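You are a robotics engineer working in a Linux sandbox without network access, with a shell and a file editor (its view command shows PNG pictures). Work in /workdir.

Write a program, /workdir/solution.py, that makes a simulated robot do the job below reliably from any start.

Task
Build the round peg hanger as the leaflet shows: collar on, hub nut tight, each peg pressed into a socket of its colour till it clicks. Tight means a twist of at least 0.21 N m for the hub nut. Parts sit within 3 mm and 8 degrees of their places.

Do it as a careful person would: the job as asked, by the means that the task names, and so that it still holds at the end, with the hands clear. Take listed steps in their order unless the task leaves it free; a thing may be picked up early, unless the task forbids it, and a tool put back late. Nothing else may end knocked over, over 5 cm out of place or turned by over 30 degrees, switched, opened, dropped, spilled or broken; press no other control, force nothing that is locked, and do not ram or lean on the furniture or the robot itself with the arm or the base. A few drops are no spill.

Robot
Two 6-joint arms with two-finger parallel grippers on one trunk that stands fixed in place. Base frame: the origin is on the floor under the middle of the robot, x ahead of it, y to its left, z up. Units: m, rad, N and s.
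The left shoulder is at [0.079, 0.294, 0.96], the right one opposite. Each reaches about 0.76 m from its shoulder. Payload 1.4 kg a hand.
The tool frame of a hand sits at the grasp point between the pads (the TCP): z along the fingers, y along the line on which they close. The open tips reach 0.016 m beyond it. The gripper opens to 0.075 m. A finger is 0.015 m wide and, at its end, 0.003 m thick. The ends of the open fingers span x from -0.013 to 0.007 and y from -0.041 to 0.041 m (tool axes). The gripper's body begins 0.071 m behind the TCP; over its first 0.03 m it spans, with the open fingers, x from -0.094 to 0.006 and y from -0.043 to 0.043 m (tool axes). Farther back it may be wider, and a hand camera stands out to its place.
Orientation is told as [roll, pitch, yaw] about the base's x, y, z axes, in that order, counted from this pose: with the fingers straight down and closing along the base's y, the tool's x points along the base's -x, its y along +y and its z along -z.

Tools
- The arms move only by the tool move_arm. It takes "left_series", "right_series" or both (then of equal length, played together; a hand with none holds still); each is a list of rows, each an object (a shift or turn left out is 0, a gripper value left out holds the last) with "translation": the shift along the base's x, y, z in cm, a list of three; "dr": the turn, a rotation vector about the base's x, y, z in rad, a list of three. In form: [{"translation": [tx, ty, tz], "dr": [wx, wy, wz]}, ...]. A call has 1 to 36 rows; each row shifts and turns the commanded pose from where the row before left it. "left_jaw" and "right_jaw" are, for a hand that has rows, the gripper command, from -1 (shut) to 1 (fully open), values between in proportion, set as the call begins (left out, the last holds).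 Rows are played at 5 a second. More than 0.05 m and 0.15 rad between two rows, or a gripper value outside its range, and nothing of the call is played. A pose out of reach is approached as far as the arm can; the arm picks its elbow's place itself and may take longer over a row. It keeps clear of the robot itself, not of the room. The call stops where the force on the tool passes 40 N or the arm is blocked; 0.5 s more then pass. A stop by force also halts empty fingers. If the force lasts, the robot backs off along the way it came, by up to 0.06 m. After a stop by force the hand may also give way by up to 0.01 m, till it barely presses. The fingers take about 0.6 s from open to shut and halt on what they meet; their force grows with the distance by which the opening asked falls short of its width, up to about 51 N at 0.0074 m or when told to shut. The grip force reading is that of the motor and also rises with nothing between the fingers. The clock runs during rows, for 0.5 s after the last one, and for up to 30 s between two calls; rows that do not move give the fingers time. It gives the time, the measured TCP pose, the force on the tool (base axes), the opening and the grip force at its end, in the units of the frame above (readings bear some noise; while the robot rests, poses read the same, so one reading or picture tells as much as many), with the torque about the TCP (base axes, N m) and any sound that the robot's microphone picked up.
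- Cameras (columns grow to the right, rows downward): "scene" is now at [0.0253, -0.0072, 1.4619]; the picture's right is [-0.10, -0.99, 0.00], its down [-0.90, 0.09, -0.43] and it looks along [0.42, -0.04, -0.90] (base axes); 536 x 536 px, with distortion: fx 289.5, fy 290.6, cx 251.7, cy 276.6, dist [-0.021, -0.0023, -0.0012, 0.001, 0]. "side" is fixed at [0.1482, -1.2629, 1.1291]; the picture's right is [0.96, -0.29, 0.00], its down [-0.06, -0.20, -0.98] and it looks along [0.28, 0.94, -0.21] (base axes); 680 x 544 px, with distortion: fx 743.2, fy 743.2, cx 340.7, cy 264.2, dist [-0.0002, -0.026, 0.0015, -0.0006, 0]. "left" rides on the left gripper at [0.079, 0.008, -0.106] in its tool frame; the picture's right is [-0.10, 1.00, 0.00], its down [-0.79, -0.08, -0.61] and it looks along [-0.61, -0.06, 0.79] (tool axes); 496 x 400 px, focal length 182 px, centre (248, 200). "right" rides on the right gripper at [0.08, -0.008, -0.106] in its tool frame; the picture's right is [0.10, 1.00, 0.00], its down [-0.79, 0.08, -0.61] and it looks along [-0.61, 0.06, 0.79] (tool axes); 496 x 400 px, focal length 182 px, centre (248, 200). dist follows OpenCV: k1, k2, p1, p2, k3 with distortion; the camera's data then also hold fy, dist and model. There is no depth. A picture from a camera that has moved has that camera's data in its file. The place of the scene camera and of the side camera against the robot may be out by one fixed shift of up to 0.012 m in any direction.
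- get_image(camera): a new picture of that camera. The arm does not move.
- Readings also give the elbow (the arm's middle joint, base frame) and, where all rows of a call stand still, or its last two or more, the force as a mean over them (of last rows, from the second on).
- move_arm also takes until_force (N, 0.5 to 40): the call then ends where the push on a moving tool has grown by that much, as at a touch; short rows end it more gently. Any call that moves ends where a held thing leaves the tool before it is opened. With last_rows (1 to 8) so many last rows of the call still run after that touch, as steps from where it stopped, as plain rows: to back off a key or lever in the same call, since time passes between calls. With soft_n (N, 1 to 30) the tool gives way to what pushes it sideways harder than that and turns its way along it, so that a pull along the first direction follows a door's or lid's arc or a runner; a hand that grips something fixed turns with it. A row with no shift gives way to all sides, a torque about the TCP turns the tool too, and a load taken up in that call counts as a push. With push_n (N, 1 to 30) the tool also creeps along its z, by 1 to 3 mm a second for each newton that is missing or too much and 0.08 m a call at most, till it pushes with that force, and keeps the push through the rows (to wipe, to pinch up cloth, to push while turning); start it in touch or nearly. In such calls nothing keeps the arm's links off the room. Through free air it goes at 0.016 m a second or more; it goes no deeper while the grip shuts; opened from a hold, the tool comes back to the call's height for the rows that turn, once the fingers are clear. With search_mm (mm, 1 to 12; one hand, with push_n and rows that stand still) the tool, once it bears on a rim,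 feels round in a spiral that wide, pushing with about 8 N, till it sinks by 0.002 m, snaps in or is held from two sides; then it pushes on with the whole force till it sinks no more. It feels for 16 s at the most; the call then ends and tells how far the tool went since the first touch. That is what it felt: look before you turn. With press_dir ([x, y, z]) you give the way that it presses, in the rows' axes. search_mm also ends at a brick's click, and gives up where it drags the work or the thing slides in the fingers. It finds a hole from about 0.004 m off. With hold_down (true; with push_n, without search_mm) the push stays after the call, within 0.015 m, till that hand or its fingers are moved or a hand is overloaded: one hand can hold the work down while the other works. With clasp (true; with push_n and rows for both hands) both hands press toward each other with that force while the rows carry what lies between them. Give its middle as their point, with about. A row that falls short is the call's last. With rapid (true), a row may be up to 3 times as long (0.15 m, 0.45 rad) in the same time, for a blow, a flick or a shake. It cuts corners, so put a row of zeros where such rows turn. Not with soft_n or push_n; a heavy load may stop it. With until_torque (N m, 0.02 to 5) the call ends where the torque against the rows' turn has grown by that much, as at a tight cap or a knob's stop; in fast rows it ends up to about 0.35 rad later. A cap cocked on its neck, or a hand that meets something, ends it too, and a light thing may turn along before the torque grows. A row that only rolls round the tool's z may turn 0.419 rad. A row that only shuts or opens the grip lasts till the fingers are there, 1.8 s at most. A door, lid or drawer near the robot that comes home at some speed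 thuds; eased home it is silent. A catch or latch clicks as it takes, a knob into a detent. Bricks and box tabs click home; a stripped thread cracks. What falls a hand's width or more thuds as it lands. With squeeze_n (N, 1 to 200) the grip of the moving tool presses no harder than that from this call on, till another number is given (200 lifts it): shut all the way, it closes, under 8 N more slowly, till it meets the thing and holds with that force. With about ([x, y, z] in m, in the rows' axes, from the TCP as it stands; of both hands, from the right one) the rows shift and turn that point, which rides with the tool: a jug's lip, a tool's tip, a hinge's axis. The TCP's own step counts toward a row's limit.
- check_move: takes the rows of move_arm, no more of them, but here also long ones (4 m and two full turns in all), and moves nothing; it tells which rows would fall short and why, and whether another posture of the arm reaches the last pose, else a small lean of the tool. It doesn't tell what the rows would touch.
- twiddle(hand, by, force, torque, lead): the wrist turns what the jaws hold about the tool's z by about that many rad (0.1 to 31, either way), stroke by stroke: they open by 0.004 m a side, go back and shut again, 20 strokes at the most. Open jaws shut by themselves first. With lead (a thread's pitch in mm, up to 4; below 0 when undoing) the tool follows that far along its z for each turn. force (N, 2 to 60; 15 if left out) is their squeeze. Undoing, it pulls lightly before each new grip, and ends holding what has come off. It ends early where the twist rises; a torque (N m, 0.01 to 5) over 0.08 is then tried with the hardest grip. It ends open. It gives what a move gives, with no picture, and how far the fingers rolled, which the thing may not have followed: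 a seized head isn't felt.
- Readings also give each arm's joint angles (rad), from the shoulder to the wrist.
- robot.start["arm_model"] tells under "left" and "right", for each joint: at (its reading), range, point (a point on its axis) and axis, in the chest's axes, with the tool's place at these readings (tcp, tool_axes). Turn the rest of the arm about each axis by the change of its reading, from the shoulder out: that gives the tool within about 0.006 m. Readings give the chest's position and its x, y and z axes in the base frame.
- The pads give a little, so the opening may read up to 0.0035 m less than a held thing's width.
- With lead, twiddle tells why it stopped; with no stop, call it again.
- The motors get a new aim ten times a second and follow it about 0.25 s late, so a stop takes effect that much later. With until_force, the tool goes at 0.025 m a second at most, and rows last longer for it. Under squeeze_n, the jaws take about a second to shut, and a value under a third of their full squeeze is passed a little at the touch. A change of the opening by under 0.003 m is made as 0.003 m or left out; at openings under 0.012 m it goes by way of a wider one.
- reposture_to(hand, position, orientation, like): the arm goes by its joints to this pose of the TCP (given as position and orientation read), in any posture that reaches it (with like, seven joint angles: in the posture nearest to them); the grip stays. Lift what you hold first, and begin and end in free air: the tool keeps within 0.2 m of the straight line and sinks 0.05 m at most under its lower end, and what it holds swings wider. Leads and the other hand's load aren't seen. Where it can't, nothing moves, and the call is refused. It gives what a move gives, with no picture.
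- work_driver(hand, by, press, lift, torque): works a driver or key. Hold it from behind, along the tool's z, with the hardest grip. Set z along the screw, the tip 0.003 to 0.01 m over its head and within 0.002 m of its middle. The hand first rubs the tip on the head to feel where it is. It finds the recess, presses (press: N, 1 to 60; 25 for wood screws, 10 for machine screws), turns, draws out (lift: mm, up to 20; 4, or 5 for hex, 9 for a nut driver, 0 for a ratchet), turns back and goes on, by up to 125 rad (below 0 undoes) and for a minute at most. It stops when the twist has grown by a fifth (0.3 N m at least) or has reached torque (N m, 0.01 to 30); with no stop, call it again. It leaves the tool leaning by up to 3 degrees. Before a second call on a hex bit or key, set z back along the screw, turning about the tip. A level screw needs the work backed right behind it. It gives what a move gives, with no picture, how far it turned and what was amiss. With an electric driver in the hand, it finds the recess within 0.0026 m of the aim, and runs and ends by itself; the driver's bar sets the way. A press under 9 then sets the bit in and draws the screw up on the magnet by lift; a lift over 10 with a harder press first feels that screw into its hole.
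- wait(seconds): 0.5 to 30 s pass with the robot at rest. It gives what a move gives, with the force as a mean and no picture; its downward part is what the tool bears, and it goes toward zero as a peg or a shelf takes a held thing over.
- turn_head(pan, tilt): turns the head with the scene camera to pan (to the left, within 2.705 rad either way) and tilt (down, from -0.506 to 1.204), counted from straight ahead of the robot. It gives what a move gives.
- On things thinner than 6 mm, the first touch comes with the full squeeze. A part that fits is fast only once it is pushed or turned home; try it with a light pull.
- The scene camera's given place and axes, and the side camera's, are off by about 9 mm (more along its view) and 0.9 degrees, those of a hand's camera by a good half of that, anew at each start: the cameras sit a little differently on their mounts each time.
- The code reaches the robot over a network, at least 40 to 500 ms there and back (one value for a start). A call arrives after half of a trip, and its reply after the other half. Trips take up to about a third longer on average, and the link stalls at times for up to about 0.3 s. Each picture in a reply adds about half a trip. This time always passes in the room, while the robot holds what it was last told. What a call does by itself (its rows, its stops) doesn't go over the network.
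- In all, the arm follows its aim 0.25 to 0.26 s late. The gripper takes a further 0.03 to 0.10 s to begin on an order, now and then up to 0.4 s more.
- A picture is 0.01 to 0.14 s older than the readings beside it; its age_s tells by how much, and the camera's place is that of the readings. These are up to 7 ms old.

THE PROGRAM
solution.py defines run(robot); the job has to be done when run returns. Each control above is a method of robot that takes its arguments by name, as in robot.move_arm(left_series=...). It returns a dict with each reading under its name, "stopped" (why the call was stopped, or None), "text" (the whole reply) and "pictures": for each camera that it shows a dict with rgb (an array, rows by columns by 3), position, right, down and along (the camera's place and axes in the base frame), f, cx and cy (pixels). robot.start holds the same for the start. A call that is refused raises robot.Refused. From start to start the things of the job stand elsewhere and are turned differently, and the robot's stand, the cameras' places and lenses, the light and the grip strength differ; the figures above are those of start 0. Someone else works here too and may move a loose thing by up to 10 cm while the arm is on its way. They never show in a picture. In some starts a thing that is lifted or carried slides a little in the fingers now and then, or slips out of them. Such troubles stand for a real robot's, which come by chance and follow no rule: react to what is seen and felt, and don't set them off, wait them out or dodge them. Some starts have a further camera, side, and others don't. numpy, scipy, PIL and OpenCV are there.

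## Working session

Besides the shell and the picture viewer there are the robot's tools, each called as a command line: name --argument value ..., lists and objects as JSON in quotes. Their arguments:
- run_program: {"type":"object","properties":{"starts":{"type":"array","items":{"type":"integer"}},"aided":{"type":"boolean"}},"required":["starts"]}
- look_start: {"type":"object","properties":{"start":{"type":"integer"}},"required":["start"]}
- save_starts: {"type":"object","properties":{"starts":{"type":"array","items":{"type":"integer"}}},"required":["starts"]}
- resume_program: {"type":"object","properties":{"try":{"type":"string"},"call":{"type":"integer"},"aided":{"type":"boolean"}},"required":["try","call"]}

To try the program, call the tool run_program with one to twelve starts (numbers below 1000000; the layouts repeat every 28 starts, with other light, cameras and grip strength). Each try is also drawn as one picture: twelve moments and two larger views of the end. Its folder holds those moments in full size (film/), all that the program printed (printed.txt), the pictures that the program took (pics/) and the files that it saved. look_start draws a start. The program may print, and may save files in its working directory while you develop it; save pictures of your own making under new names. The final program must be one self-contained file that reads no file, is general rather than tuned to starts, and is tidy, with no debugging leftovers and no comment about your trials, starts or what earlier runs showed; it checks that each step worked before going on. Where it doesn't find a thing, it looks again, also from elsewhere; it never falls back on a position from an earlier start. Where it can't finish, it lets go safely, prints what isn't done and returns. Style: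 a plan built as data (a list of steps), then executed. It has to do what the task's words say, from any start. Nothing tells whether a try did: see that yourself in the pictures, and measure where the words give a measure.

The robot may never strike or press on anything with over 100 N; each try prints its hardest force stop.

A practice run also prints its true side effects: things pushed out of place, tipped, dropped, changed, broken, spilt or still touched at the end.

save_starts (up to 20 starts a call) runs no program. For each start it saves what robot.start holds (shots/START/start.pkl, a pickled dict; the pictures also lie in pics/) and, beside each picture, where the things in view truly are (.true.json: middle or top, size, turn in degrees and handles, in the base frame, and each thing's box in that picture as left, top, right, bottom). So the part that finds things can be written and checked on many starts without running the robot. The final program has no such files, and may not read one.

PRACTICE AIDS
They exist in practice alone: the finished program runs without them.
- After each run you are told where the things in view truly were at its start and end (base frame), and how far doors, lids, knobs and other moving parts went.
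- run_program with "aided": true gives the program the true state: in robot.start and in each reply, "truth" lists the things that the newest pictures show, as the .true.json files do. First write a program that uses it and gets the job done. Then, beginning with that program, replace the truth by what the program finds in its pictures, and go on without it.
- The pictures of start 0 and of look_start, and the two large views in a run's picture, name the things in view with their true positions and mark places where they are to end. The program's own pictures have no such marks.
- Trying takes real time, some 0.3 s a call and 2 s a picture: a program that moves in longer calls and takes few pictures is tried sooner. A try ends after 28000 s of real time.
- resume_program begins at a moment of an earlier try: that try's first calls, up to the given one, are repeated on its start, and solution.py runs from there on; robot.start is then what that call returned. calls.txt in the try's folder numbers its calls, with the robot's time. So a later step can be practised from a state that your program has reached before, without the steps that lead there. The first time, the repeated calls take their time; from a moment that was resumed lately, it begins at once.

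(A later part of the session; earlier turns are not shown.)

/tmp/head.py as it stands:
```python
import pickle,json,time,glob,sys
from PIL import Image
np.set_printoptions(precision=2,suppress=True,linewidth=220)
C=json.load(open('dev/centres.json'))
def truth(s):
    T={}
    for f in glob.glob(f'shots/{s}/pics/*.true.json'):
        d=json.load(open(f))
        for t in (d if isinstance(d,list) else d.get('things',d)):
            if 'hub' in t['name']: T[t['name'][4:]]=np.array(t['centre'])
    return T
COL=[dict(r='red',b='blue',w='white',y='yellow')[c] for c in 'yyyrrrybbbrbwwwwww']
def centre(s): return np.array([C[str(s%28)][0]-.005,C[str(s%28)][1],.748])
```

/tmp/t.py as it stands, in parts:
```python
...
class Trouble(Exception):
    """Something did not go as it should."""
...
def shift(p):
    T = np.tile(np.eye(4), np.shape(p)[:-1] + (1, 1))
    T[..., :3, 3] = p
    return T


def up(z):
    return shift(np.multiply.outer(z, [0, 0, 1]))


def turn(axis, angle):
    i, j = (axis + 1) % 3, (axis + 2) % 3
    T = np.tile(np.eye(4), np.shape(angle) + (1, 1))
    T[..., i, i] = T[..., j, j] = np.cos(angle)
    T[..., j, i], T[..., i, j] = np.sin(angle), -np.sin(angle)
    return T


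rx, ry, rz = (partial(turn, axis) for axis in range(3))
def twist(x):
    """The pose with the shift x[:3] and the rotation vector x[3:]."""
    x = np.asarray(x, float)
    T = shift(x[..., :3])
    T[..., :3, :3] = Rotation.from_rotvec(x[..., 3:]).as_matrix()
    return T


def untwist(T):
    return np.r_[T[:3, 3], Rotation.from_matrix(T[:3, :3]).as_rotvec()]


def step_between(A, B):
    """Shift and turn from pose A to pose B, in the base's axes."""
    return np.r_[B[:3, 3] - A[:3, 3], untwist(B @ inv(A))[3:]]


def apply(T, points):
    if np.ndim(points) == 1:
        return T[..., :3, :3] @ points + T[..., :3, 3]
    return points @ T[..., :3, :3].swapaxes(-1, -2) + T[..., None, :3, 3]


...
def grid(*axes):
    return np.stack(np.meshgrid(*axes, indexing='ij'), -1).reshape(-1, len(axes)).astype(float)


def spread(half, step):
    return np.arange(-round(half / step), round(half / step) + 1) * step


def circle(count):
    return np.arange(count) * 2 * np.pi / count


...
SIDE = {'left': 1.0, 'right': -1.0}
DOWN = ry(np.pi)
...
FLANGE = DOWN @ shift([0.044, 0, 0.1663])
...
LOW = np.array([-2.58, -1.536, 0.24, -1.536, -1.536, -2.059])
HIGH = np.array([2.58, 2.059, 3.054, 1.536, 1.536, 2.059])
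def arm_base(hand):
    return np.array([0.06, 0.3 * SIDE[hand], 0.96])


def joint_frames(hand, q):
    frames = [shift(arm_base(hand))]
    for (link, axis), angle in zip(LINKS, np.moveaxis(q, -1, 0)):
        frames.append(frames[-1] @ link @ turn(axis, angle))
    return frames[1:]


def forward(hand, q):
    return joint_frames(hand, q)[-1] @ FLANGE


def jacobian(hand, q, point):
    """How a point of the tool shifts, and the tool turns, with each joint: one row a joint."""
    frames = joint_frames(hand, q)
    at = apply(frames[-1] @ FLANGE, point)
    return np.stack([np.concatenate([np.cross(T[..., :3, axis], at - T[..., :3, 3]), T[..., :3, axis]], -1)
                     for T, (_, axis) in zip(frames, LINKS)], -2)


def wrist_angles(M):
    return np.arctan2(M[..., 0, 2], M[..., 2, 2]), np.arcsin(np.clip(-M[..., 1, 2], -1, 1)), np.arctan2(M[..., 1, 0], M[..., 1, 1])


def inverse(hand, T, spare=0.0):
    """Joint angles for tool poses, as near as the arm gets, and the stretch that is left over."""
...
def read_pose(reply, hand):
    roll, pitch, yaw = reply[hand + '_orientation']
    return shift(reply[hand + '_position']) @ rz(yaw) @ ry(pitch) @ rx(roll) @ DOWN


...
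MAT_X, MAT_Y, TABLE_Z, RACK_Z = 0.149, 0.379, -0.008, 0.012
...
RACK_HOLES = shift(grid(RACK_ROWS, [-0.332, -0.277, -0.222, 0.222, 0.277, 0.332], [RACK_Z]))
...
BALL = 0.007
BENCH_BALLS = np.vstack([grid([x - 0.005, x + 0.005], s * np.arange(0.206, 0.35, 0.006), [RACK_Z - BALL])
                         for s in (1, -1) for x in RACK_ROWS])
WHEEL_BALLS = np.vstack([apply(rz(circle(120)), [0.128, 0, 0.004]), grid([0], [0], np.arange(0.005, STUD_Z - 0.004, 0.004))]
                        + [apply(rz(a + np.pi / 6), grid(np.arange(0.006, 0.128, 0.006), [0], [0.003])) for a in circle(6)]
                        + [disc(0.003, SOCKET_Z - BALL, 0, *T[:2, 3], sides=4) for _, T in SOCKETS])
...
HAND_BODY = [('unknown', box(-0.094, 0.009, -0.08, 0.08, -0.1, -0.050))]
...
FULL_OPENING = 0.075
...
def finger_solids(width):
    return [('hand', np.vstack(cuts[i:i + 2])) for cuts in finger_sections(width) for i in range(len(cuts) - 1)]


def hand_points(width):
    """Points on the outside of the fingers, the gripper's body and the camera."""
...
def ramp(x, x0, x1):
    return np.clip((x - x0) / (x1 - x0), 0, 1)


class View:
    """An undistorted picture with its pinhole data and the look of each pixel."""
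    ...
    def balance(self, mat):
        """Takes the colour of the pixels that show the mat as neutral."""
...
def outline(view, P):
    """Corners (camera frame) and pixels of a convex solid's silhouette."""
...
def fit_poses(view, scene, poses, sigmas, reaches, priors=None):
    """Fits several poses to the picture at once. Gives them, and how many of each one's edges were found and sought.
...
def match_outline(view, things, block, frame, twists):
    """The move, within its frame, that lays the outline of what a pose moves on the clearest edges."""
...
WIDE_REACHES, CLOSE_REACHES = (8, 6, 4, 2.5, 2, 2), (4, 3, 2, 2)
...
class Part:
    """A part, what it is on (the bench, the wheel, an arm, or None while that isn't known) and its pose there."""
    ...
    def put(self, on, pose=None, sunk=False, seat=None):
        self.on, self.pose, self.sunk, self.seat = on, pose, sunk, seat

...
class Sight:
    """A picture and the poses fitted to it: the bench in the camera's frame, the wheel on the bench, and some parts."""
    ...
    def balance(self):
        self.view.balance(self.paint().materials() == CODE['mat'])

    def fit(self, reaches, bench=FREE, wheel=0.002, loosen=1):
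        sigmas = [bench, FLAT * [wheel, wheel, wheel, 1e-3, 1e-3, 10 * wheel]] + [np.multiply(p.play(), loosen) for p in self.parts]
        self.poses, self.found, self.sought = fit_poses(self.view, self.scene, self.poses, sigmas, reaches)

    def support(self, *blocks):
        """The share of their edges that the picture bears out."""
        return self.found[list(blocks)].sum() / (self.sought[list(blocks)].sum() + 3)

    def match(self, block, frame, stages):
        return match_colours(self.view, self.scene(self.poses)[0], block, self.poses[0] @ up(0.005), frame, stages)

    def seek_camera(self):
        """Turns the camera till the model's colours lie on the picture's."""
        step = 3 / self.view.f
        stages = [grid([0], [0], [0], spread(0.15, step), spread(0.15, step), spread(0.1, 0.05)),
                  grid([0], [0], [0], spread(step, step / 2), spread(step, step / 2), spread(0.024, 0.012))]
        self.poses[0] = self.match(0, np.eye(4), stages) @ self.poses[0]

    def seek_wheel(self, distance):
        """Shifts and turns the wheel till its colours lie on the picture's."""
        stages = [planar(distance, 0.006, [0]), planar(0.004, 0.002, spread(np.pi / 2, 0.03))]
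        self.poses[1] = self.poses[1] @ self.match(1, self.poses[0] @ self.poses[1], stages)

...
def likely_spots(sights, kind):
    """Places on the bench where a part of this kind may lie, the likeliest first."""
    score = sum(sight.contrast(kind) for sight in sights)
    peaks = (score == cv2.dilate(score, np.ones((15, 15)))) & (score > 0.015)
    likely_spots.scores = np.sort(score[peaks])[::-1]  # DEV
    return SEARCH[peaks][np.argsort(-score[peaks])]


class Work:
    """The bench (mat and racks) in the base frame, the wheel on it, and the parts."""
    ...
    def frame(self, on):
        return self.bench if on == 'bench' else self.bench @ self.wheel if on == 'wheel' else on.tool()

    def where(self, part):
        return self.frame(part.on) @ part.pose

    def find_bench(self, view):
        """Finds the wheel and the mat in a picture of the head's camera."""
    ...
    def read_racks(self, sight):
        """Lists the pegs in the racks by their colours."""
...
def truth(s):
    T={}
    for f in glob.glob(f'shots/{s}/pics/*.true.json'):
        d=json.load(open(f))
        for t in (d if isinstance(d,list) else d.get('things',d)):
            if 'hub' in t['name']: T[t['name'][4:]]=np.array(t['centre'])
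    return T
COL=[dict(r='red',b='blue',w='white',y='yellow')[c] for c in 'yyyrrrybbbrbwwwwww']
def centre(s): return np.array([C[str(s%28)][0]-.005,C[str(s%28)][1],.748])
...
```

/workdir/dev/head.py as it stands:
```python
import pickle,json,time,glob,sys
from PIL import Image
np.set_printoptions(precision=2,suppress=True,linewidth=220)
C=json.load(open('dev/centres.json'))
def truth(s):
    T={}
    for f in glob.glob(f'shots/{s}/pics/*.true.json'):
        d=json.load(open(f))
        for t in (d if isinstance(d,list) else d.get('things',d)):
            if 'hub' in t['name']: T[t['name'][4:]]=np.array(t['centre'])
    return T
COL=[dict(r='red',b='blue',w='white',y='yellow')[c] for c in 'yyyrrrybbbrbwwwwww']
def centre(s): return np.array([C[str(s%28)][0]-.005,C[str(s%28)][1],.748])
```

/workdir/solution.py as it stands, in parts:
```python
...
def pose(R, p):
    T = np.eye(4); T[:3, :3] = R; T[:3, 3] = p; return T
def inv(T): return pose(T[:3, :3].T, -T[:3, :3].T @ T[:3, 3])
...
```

```bash
cd /workdir && cat > src/5_arm.py <<'E'
# ---------------------------------------------------------------- moving an arm

STIFFNESS = np.array([80.0, 80, 80, 10, 10, 10])
# A joint's give under load, in the motor and behind it; and how far friction holds it back.
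GIVE = 1 / STIFFNESS + 1 / np.array([2000.0, 2000, 2000, 80, 80, 80])
LAG = np.array([4.0, 11, 10, 6, 7, 6]) / 1000
BACKLASH = np.array([0.004, 0, 0, 0, 0, 0])
ROW_SHIFT, ROW_TURN, MOST_ROWS = 0.046, 0.14, 36
SPARE_STRETCH = 0.003


class Arm:
    """One arm: its command (aim), its readings (q) and what its camera has told about their error."""

    def __init__(self, robot, hand):
        self.robot, self.hand = robot, hand
        self.take(robot.start)
        self.aim, self.in_step, self.opening, self.heard = self.q.copy(), False, FULL_OPENING, ''
        self.lag, self.way = np.array([LAG, LAG]), np.zeros(6)
        self.offset, self.bend, self.checked = np.zeros(3), np.zeros(6), False
        self.mount = self.told_mount = inv(View(robot.start['pictures'][hand]).told) @ read_pose(robot.start, hand)

    def take(self, reply):
        self.reply = reply
        self.q = inverse(self.hand, read_pose(reply, self.hand))[0]
        self.width = reply[self.hand + '_width']

    def view(self):
        view = View(self.robot.get_image(camera=self.hand)['pictures'][self.hand])
        self.q = inverse(self.hand, view.told @ self.told_mount)[0]
        return view

    def fit_mount(self, view):
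        """Finds where the camera sits on the hand, from the fingers' outline."""
        def scene(poses):
            return [(finger_solids(self.width), poses[0], [0]), (HAND_BODY, poses[0], [])], poses
        steps = spread(0.0135, 0.0015)
        start = self.told_mount @ match_outline(view, scene([self.told_mount])[0], 0, self.told_mount, grid(steps, steps, steps, [0], [0], [0]))
        (mount,), found, sought = fit_poses(view, scene, [start], [[0.004] * 3 + [0.002] * 3], (3, 2.5, 2, 2), [self.told_mount])
        return mount, found[0] / (sought[0] + 1)

    def tool(self, q=None):
        """The tool's true pose."""
        return shift(self.offset) @ forward(self.hand, (self.q if q is None else q) + self.bend)

    def motors(self, T):
        """The readings at which the tool truly is at T, and the stretch that is then left over."""
        q, spare = inverse(self.hand, shift(-self.offset) @ T, SPARE_STRETCH)
        return q - self.bend, spare

    def correct(self, T):
        """Takes in that the tool truly is at T."""
        forearm = joint_frames(self.hand, self.q * [1, 1, 1, 0, 0, 0])[-1]
        self.bend[3:] = wrist_angles(inv(forearm) @ T @ inv(FLANGE)) - self.q[3:]
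        self.offset = self.offset + T[:3, 3] - self.tool()[:3, 3]
        self.checked = True

    def give(self, q, force, point):
        """How far the commands must lead the joints for a point of the tool to press down with this force."""
        return -force * jacobian(self.hand, q + self.bend, point)[..., 2] * GIVE

    def play(self, aims, opening=None):
        """Plays joint commands as rows, and raises Trouble if they were not followed to the end."""
        self.opening = self.opening if opening is None else opening
        steps, last, self.heard = [], self.aim, ''
        for aim in np.clip(aims, LOW + 0.02, HIGH - 0.02):
            x = step_between(forward(self.hand, last), forward(self.hand, aim))
            count = int(max(norm(x[:3]) / ROW_SHIFT, norm(x[3:]) / ROW_TURN)) + 1
            steps += list(np.linspace(last, aim, count + 1)[1:])
            last = aim
        for i in range(0, len(steps), MOST_ROWS):
            some = steps[i:i + MOST_ROWS]
            poses = forward(self.hand, np.array([self.aim] + some))
            rows = [{'translation': (100 * x[:3]).tolist(), 'dr': x[3:].tolist()} for x in map(step_between, poses, poses[1:])]
            self.take(self.robot.move_arm(**{self.hand + '_series': rows, self.hand + '_jaw': 2 * self.opening / FULL_OPENING - 1}))
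            self.aim = some[-1]
            self.heard += self.reply.get('heard', '')
            fault = self.reply['stopped'] or next((key for key in self.reply if 'out of reach' in key), None)
            if fault:
                self.aim, self.in_step = self.q.copy(), False
                raise Trouble(fault)

    def grip(self, opening):
        self.play([self.aim] * 3, opening)

    def jump(self, T):
        """Goes to a pose by the joints, which also puts the robot's command in step with the aim."""
        q = self.motors(T)[0]
        T = forward(self.hand, q)
        angles = Rotation.from_matrix((T @ DOWN)[:3, :3]).as_euler('xyz')
        self.take(self.robot.reposture_to(hand=self.hand, position=T[:3, 3].tolist(), orientation=angles.tolist()))
        self.aim, self.in_step = (self.q.copy(), False) if self.reply['stopped'] else (q, True)

    def line(self, A, B, step):
        """Tool poses along a straight move that starts and ends gently."""
        qa, qb = self.motors(A)[0], self.motors(B)[0]
        count = int(1.4 * max(norm(B[:3, 3] - A[:3, 3]) / step, np.abs(qb - qa)[3:].max() / 0.13)) + 1
        t = np.arange(1, count + 1)[:, None] / count
        t = t - 0.4 * np.sin(2 * np.pi * t) / (2 * np.pi)
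        poses = self.tool(qa + (qb - qa) * t)
        poses[:, :3, 3] = A[:3, 3] + (B[:3, 3] - A[:3, 3]) * t
        return poses

    def led(self, path):
        """Commands for a path of joint angles, each joint led by what its friction holds back."""
        aims, last, lead = [], self.q, np.clip(self.aim - self.q, -self.lag[0], self.lag[1])
        for q in path:
            moves = np.abs(q - last) > 0.0004
            self.way = np.where(moves, np.sign(q - last), self.way)
            lead = np.where(moves, np.where(self.way > 0, self.lag[1], -self.lag[0]), lead)
            aims.append(q + lead)
            last = np.where(moves, q, last)
        return np.array(aims)

    def glide(self, path, opening=None):
        """Follows a path of joint angles through free air, and learns the friction from where it ends."""
        moved = np.abs(np.array(path) - self.q).max(0) > 0.001
        self.play(self.led(path), opening)
        for j in np.flatnonzero(moved):
            side = int(self.way[j] > 0)
            seen = np.clip(self.way[j] * (self.aim[j] - self.q[j]), 0.3 * LAG[j], 2.5 * LAG[j])
            self.lag[side, j] += 0.7 * (seen - self.lag[side, j])

    def travel(self, poses, opening=None, step=0.04):
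        path = np.vstack([self.line(A, B, step) for A, B in zip([self.tool()] + poses, poses)])
        self.glide(self.motors(path)[0], opening)

    def miss(self, T, point):
        return apply(T, point) - apply(self.tool(), point)

    def nudge(self, T, point, height=0.001):
        """One short move that brings a point of the tool to where T puts it. Joints that would do more harm than good stay put."""
        goal = self.motors(T)[0]
        J = jacobian(self.hand, goal + self.bend, point) / [0.0003, 0.0003, height, 0.02, 0.02, 0.03]
        used = np.array(list(itertools.product((0, 1), repeat=6)))
        A = used[:, :, None] * J
        left = (goal - self.q) @ J
        steps = np.linalg.solve(A @ A.swapaxes(1, 2) + np.eye(6), (A @ left)[..., None])[..., 0]
        doubt = np.where(np.sign(steps) == self.way, 0.15 * LAG, 0.35 * LAG + BACKLASH) * used
        step = steps[np.argmin(((steps @ J - left) ** 2).sum(1) + doubt ** 2 @ (J ** 2).sum(1))]
        count = int(norm(self.miss(T, point)) / 0.012) + 1
        self.glide(np.linspace(self.q, self.q + step, count + 1)[1:])

    def settle(self, T, point, across, height, tries=4):
        """Nudges till the point is within the given distances of its place, as far as the readings tell."""
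        for _ in range(tries):
            miss = self.miss(T, point)
            if norm(miss[:2]) < across and abs(miss[2]) < height:
                return
            self.nudge(T, point, height / 1.5)
            note('nudge', miss * 1000, '->', self.miss(T, point) * 1000)  # DEV

    def press(self, poses, forces, point, opening=None):
        """Moves through tool poses while a point of the tool bears down with the given forces."""
        path = self.motors(np.array(poses))[0]
        self.play(self.led(path) + self.give(path, np.reshape(forces, (-1, 1)), point), opening)


E
cat > src/6_plan.py <<'E'
# ---------------------------------------------------------------- choosing how to hold a part

TILTS = np.radians(np.arange(-50, 76, 5))
BASE_PLATE, COLUMN_RADIUS = np.array([0.158, 0.42, 0.835]), 0.06
BACKDROP_X = 0.178
MOST_PRESS = 30.0


def hold_at(height, face, tilt, pad):
    """The tool's pose in a part's frame, with a point of the pads on the part's axis."""
    return up(height) @ rz(face) @ ry(-np.asarray(tilt)) @ DOWN @ shift(-pad)


def holds_of(shape):
    """The ways to hold a part, and how awkward each one is in itself."""
    face, tilt = grid(shape.faces, TILTS).T
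    return hold_at(shape.grip_z, face, tilt, shape.pad), 0.5 * ((tilt - shape.easy_tilt) / 0.6) ** 2 + (face != 0)


def pinch(margin, least, wanted):
    """A cost that is nothing with a wide margin, 1 with the least one and endless beyond."""
    return np.where(margin < least, np.inf, ramp(margin, wanted, least) ** 2)


class Room:
    """What a hand has to keep clear of."""

    def __init__(self, work, without=None):
        self.bench = work.bench
        balls = [apply(work.bench, BENCH_BALLS), apply(work.frame('wheel'), WHEEL_BALLS)]
        balls += [apply(work.where(part), part.shape.balls) for part in work.parts if part.on in ('bench', 'wheel') and part is not without]
        self.balls = cKDTree(np.vstack(balls))

    def gaps(self, points):
        """For points in the base frame, the gap to the things around and the one to the top below."""
        x, y, z = np.moveaxis(apply(inv(self.bench), points), -1, 0)
        things = self.balls.query(points, distance_upper_bound=0.04)[0] - BALL
        backdrop = np.maximum(BACKDROP_X - x, (z - 0.06 - 1.5 * (x - BACKDROP_X)) / 1.8)
        on_mat = (np.abs(x) < MAT_X + 0.003) & (np.abs(y) < MAT_Y + 0.003)
        return np.minimum(things, backdrop), z - np.where(on_mat, 0, TABLE_Z)

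    def cost(self, arm, T, opening, force=0.0, rise=0.03):
        """How tight it is for an arm to stand at each of these tool poses, to press there and to rise from there."""
        shape, T = T.shape[:-2], T.reshape(-1, 4, 4)
        q, spare = arm.motors(T)
        cost = (pinch(np.minimum(spare, arm.motors(up(rise) @ T)[1]), 0.003, 0.04)
                + pinch(np.minimum(q - LOW, HIGH - q).min(1), 0.1, 0.35))
        ok = np.flatnonzero(cost < np.inf)
        hand = hand_points(opening)
        pressing = q[ok] + arm.give(q[ok], force, np.array([0, 0, 0.03]))
        P = apply(forward(arm.hand, pressing), hand)
        plate = (np.abs(P) - BASE_PLATE).max(2)
        column = np.maximum(norm(P[..., :2] - arm_base(arm.hand)[:2], axis=2) - COLUMN_RADIUS, P[..., 2] - 1.1)
        cost[ok] += pinch(np.minimum(plate, column).min(1), 0.002, 0.02) + pinch(np.minimum(pressing - LOW, HIGH - pressing).min(1), 0.03, 0.1)
        ok = np.flatnonzero(cost < np.inf)
        things, floor = self.gaps(apply(T[ok], hand))
        tips = hand[:, 2] > -0.02
        cost[ok] += (2 * pinch(np.minimum(things, np.where(tips, 1, floor - 0.005)).min(1), 0.003, 0.018)
                     + pinch(floor.min(1), 0.0005, 0.003))
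        return cost.reshape(shape)

    def best_spins(self, arm, shape, places, holds, force=0.0):
        """For each place of a part and each hold: the least cost over the turns that leave the part alike, and that turn."""
        cost = self.cost(arm, np.array(places)[:, None, None] @ shape.spins[:, None] @ holds, shape.opening, force)
        return cost.min(1), shape.spins[cost.argmin(1)]


E
cat > src/7_job.py <<'E'
# ---------------------------------------------------------------- the job

SAFE_Z = 0.115


class Place:
    """Where a part is to go: on the wheel (with the number of its seat) or on the bench."""

    def __init__(self, on, pose, sunk, seat=None):
        self.on, self.pose, self.sunk, self.seat = on, pose, sunk, seat


class Job:
    def __init__(self, robot):
        self.robot, self.work = robot, Work()
        self.arms = [Arm(robot, hand) for hand in SIDE]
        self.active, self.sights, self.snap_force = None, [], 12.0

    # -------- getting about

    def held(self, arm):
        return next((part for part in self.work.parts if part.on is arm), None)

    def raised(self, arm, T):
        """Tool poses lifted till the hand and what it holds pass over everything on the bench."""
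        part = self.held(arm)
        points = np.vstack([hand_points(arm.opening)] + ([apply(part.pose, part.shape.balls)] if part else []))
        lowest = apply(T, points)[..., 2].min(-1) - BALL
        return up(np.maximum(self.work.bench[2, 3] + SAFE_Z - lowest, 0)) @ T

    def fly(self, arm, T, opening=None):
        """Up, across and down to a tool pose, with the other arm out of the way."""
        if self.active is not arm:
            self.park()
        self.active = arm
        if not arm.in_step:
            self.rise(arm)
        A, B = self.raised(arm, arm.tool()), self.raised(arm, T)
        path = [arm.line(arm.tool(), A, 0.04), self.raised(arm, arm.line(A, B, 0.04)), arm.line(B, T, 0.03)]
        arm.glide(arm.motors(np.vstack(path))[0], opening)

    def rise(self, arm):
        arm.travel([self.raised(arm, arm.tool())], step=0.02)
        if not arm.in_step:
            arm.jump(arm.tool())

    def rest_pose(self, arm):
        return shift(arm_base(arm.hand)) @ rz(0.85 * SIDE[arm.hand]) @ shift([0.28, 0, 0.02]) @ DOWN

    def park(self):
        if self.active:
            self.fly(self.active, self.rest_pose(self.active))
        self.active = None

    # -------- seeing

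    def look(self, arm, part=None):
        """Takes a picture from a hand and corrects by it where that hand and the wheel are."""
        view = arm.view()
        for searches in range(3):
            sight = Sight(self.work, view, arm.mount @ inv(arm.tool()) @ self.work.bench, [part] if part else [], arm)
            sight.balance()
            if searches or not arm.checked:
                sight.seek_camera()
                sight.balance()
            if searches > 1:
                sight.seek_wheel(0.12)
            sight.fit(WIDE_REACHES)
            tool = self.work.bench @ inv(sight.poses[0]) @ arm.mount
            moved = norm(tool[:3, 3] - arm.tool()[:3, 3])
            note('look', searches, sight.found.astype(int), sight.sought.astype(int), 'moved', (tool[:3, 3] - arm.tool()[:3, 3]) * 1000, 'wheel', untwist(sight.poses[1])[[0, 1, 5]] * 1000, *([untwist(inv(part.pose) @ sight.poses[2]) * 1000] if part else []))  # DEV
            keep(sight)  # DEV
            if sight.sound() and moved < (0.02 if arm.checked else 0.06):
                arm.correct(tool)
                self.work.wheel = sight.poses[1]
                return sight
        raise Trouble('the %s camera does not make out the work' % arm.hand)

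    def look_from_above(self):
        """A picture from the head with the arms out of the way; it tells where the wheel is."""
        self.park()
        for searches in range(2):
            view = View(self.robot.get_image(camera='scene')['pictures']['scene'])
            sight = Sight(self.work, view, self.seen_from_head)
            sight.balance()
            if searches:
                sight.seek_wheel(0.13)
            sight.fit((3, 2, 2, 2), wheel=0.005)
            note('head', sight.found.astype(int), sight.sought.astype(int), 'wheel', untwist(sight.poses[1])[[0, 1, 5]] * 1000)  # DEV
            keep(sight)  # DEV
            if sight.support(1) > 0.35:
                self.work.wheel = sight.poses[1]
                return sight
        raise Trouble('the wheel is not in sight')

    def vantage(self, spot, distance, arms):
        """The arm and tool pose that best show a spot of the bench between the fingers."""
        yaw, tilt = grid(circle(24), np.radians(np.arange(-40, 41, 10))).T
        room, choices = Room(self.work), []
        for arm in arms:
            ahead = distance * inv(arm.mount)[:3, 2]
            poses = self.work.bench @ shift(spot) @ hold_at(0, yaw, tilt, ahead)
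            poses = self.raised(arm, poses) if not arm.checked else poses
            cost = room.cost(arm, poses, FULL_OPENING, rise=0) + 0.5 * tilt ** 2 + 0.1 * arm.motors(poses)[0][:, 5] ** 2
            cost += 3 * pinch(room.gaps(apply(poses, hand_points(FULL_OPENING)))[0].min(1), 0.012, 0.03)
            choices.append((cost.min(), arm, poses[cost.argmin()]))
        cost, arm, T = min(choices, key=lambda choice: choice[0])
        if cost == np.inf:
            raise Trouble('no hand can look there')
        return arm, T

    # -------- the steps of the plan

    def survey(self):
        """Finds the work from the head, then checks each hand against it."""
        for arm in self.arms:
            arm.jump(self.rest_pose(arm))
        for pan, tilt in ((0, 1.05), (-0.35, 0.95), (0.35, 0.95), (0, 0.75)):
            self.robot.turn_head(pan=pan, tilt=tilt)
            view = View(self.robot.get_image(camera='scene')['pictures']['scene'])
            sight = self.work.find_bench(view)
            keep(sight)  # DEV
            if min(sight.support(0), sight.support(1)) > 0.35:
                break
        else:
            raise Trouble('the wheel and its mat are not in sight')
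        seen = view.told @ sight.poses[0]
        self.work.bench = shift(seen[:3, 3]) @ rz(np.arctan2(seen[1, 0], seen[0, 0]))
        self.work.wheel, self.seen_from_head = sight.poses[1], sight.poses[0]
        self.work.read_racks(sight)
        note('bench', untwist(self.work.bench) * 1000, ''.join(p.kind[0] for p in self.work.parts))  # DEV
        self.sights = [Sight(self.work, view, sight.poses[0])]
        for arm in self.arms:
            self.check_hand(arm)

    def check_hand(self, arm):
        mounts = [arm.fit_mount(View(self.robot.start['pictures'][arm.hand]))]
        self.fly(arm, self.vantage([0, 0.2 * SIDE[arm.hand], 0], 0.2, [arm])[1], 0.03)
        mounts.append(arm.fit_mount(arm.view()))
        arm.grip(FULL_OPENING)
        mounts.append(arm.fit_mount(arm.view()))
        note('mounts', *[(untwist(inv(arm.told_mount) @ m)[:3] * 1000, round(s, 2)) for m, s in mounts])  # DEV
        arm.mount = arm.told_mount @ twist(np.median([untwist(inv(arm.told_mount) @ mount) for mount, _ in mounts], axis=0))
        self.sights.append(self.look(arm))
        note('error', arm.offset * 1000, arm.bend[3:] * 1000)  # DEV


E
python3 - <<'E'
p='/workdir/src/4_work.py'; s=open(p).read()
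s=s.replace('''    def match(self, block''','''    def sound(self):
        """Whether the picture bears out the bench and the wheel, as far as it shows them."""
        return self.support(0, 1) > 0.55 and all(self.support(b) > 0.4 or self.sought[b] < 80 for b in (0, 1))

    def match(self, block''')
open(p,'w').write(s)
E
cat > src/debug.py <<'E'
import pickle, copy, time, sys
np.set_printoptions(precision=1, suppress=True, linewidth=250)
DBG = dict(calls=0, t=0.0, pics=0, sights=[], moves=[], lines=[], t0=time.time())


def note(*a):
    DBG['lines'].append('%3d %5.0f ' % (DBG['calls'], DBG['t']) + ' '.join(str(x) for x in a))


def keep(sight):
    view, sight.view = sight.view, None
    DBG['sights'].append((DBG['calls'], view.number, pickle.dumps(sight)))
    sight.view = view


def _state(self):
    return {k: v for k, v in self.__dict__.items() if k not in ('robot', 'reply', 'sights')}


Arm.__getstate__ = _state
Job.__getstate__ = _state
_view_init = View.__init__


def _init(self, picture):
    _view_init(self, picture)
    self.number = picture.get('number')


View.__init__ = _init
DBG['pictures'] = {}


class Spy:
    def __init__(self, robot):
        self._r, self.start, self.Refused = robot, robot.start, robot.Refused

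    def __getattr__(self, name):
        def call(**k):
            DBG['calls'] += 1
            r = getattr(self._r, name)(**k)
            DBG['t'] = r.get('t', DBG['t'])
            for p in (r.get('pictures') or {}).values():
                p['number'] = DBG['calls']
                DBG['pictures'][DBG['calls']] = {**{a: b for a, b in p.items() if a != 'rgb'}, 'png': cv2.imencode('.png', np.ascontiguousarray(p['rgb']))[1]}
            if 'truth' in r:
                DBG.setdefault('truth', {})[DBG['calls']] = r['truth']
            extra = {a: b for a, b in r.items() if a not in self.start and 'mean force' not in a and 'allow a turn' not in a and a not in ('truth',)}
            if extra and name != 'check_move':
                note('reply', name, extra)
            return r
        return call


_play = Arm.play


def _logged(self, aims, opening=None):
    q0, a0 = self.q.copy(), self.aim.copy()
    try:
        _play(self, aims, opening)
    finally:
        DBG['moves'].append(dict(call=DBG['calls'], hand=self.hand, q0=q0, a0=a0, aims=np.array(aims), q=self.q.copy(), width=self.width, who=sys._getframe(1).f_code.co_name,
                                 force=self.reply[self.hand + '_wrist_force'], torque=self.reply[self.hand + '_ft_torque'], t=self.reply['t']))


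Arm.play = _logged
_run = run


def run(robot):
    try:
        _run(Spy(robot))
    finally:
        open('notes.txt', 'w').write('\n'.join(DBG['lines']) + '\n')
        pickle.dump({k: v for k, v in DBG.items()}, open('log.pkl', 'wb'))
        print('calls', DBG['calls'], 'sim s', DBG['t'], 'real s', round(time.time() - DBG['t0']))
E
cat > dev/x1.py <<'E'
def run(robot):
    job = Job(robot)
    job.survey()
    for kind in ('collar', 'nut'):
        spots = likely_spots(job.sights, kind)
        note(kind, likely_spots.scores[:4] * 1000, spots[:4, :2].ravel() * 1000)
        for d in (0.11, 0.07):
            try:
                arm, T = job.vantage(spots[0], d, job.arms)
                job.fly(arm, T); job.look(arm)
            except Trouble as t:
                note('trouble', t)
    job.look_from_above()
E
cat src/[1-7]*.py dev/x1.py src/debug.py > solution.py
cat > /tmp/tb.py <<'E'
class R: pass
for s in (0,4,14,21):
    r=R(); r.start=pickle.load(open(f'shots/{s}/start.pkl','rb')); j=Job(r); j.work.bench=shift(centre(s)); j.work.parts+=[Part(k,'bench',T) for k,T in zip(COL,RACK_HOLES)]
    for a in j.arms:
        t0=time.time(); arm,T=j.vantage([0,0.2*SIDE[a.hand],0],0.2,[a]); print(s,a.hand,T[:3,3],a.motors(T)[0],round(time.time()-t0,2), a.fit_mount(View(r.start['pictures'][a.hand]))[1])
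        a.correct(a.tool()@twist([.001,.002,.003,.01,.02,.03])); 
        print(np.abs(forward(a.hand,a.q)-read_pose(r.start,a.hand)).max(), a.bend*1000,a.offset*1000)
    for k,p in truth(s).items():
        for d in (.11,.07):
            try: arm,T=j.vantage((p-centre(s))*[1,1,0]+[0,0,.005],d,j.arms); print('   ',k,d,arm.hand,T[:3,3],arm.motors(T)[0])
            except Trouble as t: print('   ',k,d,t)
E
cat solution.py dev/head.py /tmp/tb.py > /tmp/t.py && python3 /tmp/t.py
```

```text
0 left [0.4  0.15 0.89] [-0.41  0.44  1.65  0.88  0.03  0.15] 0.01 0.7608695652173914
3.3306690738754696e-16 [  0.     0.     0.    16.58 -15.01 -29.97] [ 3.54  1.96 -3.88]
0 right [ 0.42 -0.31  0.91] [-0.03  0.53  1.45  1.17 -0.    0.03] 0.01 0.9304347826086956
1.1102230246251565e-16 [  0.     0.     0.    12.85 -18.3  -30.23] [ 3.14  1.79 -3.95]
    collar 0.11 left [0.4  0.11 0.84] [-0.52  0.72  1.39  1.02  0.02  0.02]
    collar 0.07 right [0.42 0.04 0.8 ] [ 0.76  1.01  1.    0.94 -0.02 -0.2 ]
    nut 0.11 right [ 0.51 -0.51  0.81] [-0.46  0.85  1.26  0.75  0.25  0.72]
    nut 0.07 right [ 0.54 -0.51  0.78] [-0.5   0.99  1.17  0.68  0.46  0.98]
4 left [0.43 0.24 0.91] [-0.17  0.58  1.37  1.19 -0.   -0.1 ] 0.01 0.8974358974358975
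3.3306690738754696e-16 [  0.     0.     0.    18.32 -12.83 -30.07] [ 3.67  2.08 -3.9 ]
4 right [ 0.43 -0.24  0.91] [ 0.17  0.58  1.37  1.19 -0.    0.1 ] 0.01 0.8983050847457628
1.1535911115245767e-16 [  0.     0.     0.    15.59 -16.03 -30.25] [ 3.37  1.86 -3.97]
    collar 0.11 left [0.37 0.19 0.84] [-0.34  0.47  1.8   0.85  0.01  0.11]
    collar 0.07 left [0.39 0.18 0.81] [-0.34  0.6   1.72  0.8   0.01  0.11]
    nut 0.11 right [ 0.35 -0.29  0.84] [0.02 0.36 1.96 0.81 0.02 0.01]
    nut 0.07 right [ 0.38 -0.29  0.81] [0.02 0.5  1.89 0.73 0.02 0.01]
14 left [0.24 0.22 0.91] [-0.43 -0.07  2.19  1.02 -0.   -0.09] 0.01 0.900709219858156
2.723515857283587e-16 [  0.     0.     0.    17.48 -13.94 -30.25] [ 3.59  1.96 -3.93]
14 right [ 0.24 -0.32  0.91] [ 0.   -0.16  2.27  1.03 -0.    0.52] 0.01 0.937984496124031
2.393918396847994e-16 [  0.     0.     0.    15.8  -15.83 -30.34] [ 3.4   1.84 -3.98]
    collar 0.11 right [0.22 0.06 0.84] [1.19 0.7  1.42 1.   0.02 0.41]
    collar 0.07 right [0.23 0.08 0.81] [1.22 0.83 1.32 0.97 0.02 0.64]
    nut 0.11 right [ 0.21 -0.42  0.83] [-0.69 -0.12  2.55  0.54  0.09  0.45]
    nut 0.07 right [ 0.27 -0.42  0.82] [-0.68  0.54  1.91  1.    0.14 -0.32]
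21 left [0.26 0.14 0.91] [-0.67  0.14  1.97  1.03 -0.   -0.11] 0.01 0.9307692307692308
2.209604027525458e-16 [  0.     0.     0.    11.91 -18.93 -30.22] [ 3.08  1.76 -3.94]
21 right [ 0.22 -0.36  0.91] [-0.3  -0.19  2.3   1.04 -0.    0.3 ] 0.01 0.9302325581395349
1.1102230246251565e-16 [  0.     0.     0.    11.06 -19.44 -30.15] [ 3.    1.79 -3.93]
    collar 0.11 right [ 0.23 -0.05  0.84] [1.04 0.38 1.93 0.82 0.02 0.56]
    collar 0.07 right [ 0.23 -0.01  0.81] [ 1.13  0.67  1.64  0.98 -0.06  0.47]
    nut 0.11 right [ 0.17 -0.34  0.86] [-0.85  0.14  2.4   1.07  0.24 -0.37]
    nut 0.07 right [ 0.18 -0.36  0.82] [-0.22  0.56  2.16  1.09 -0.12  0.2 ]
```

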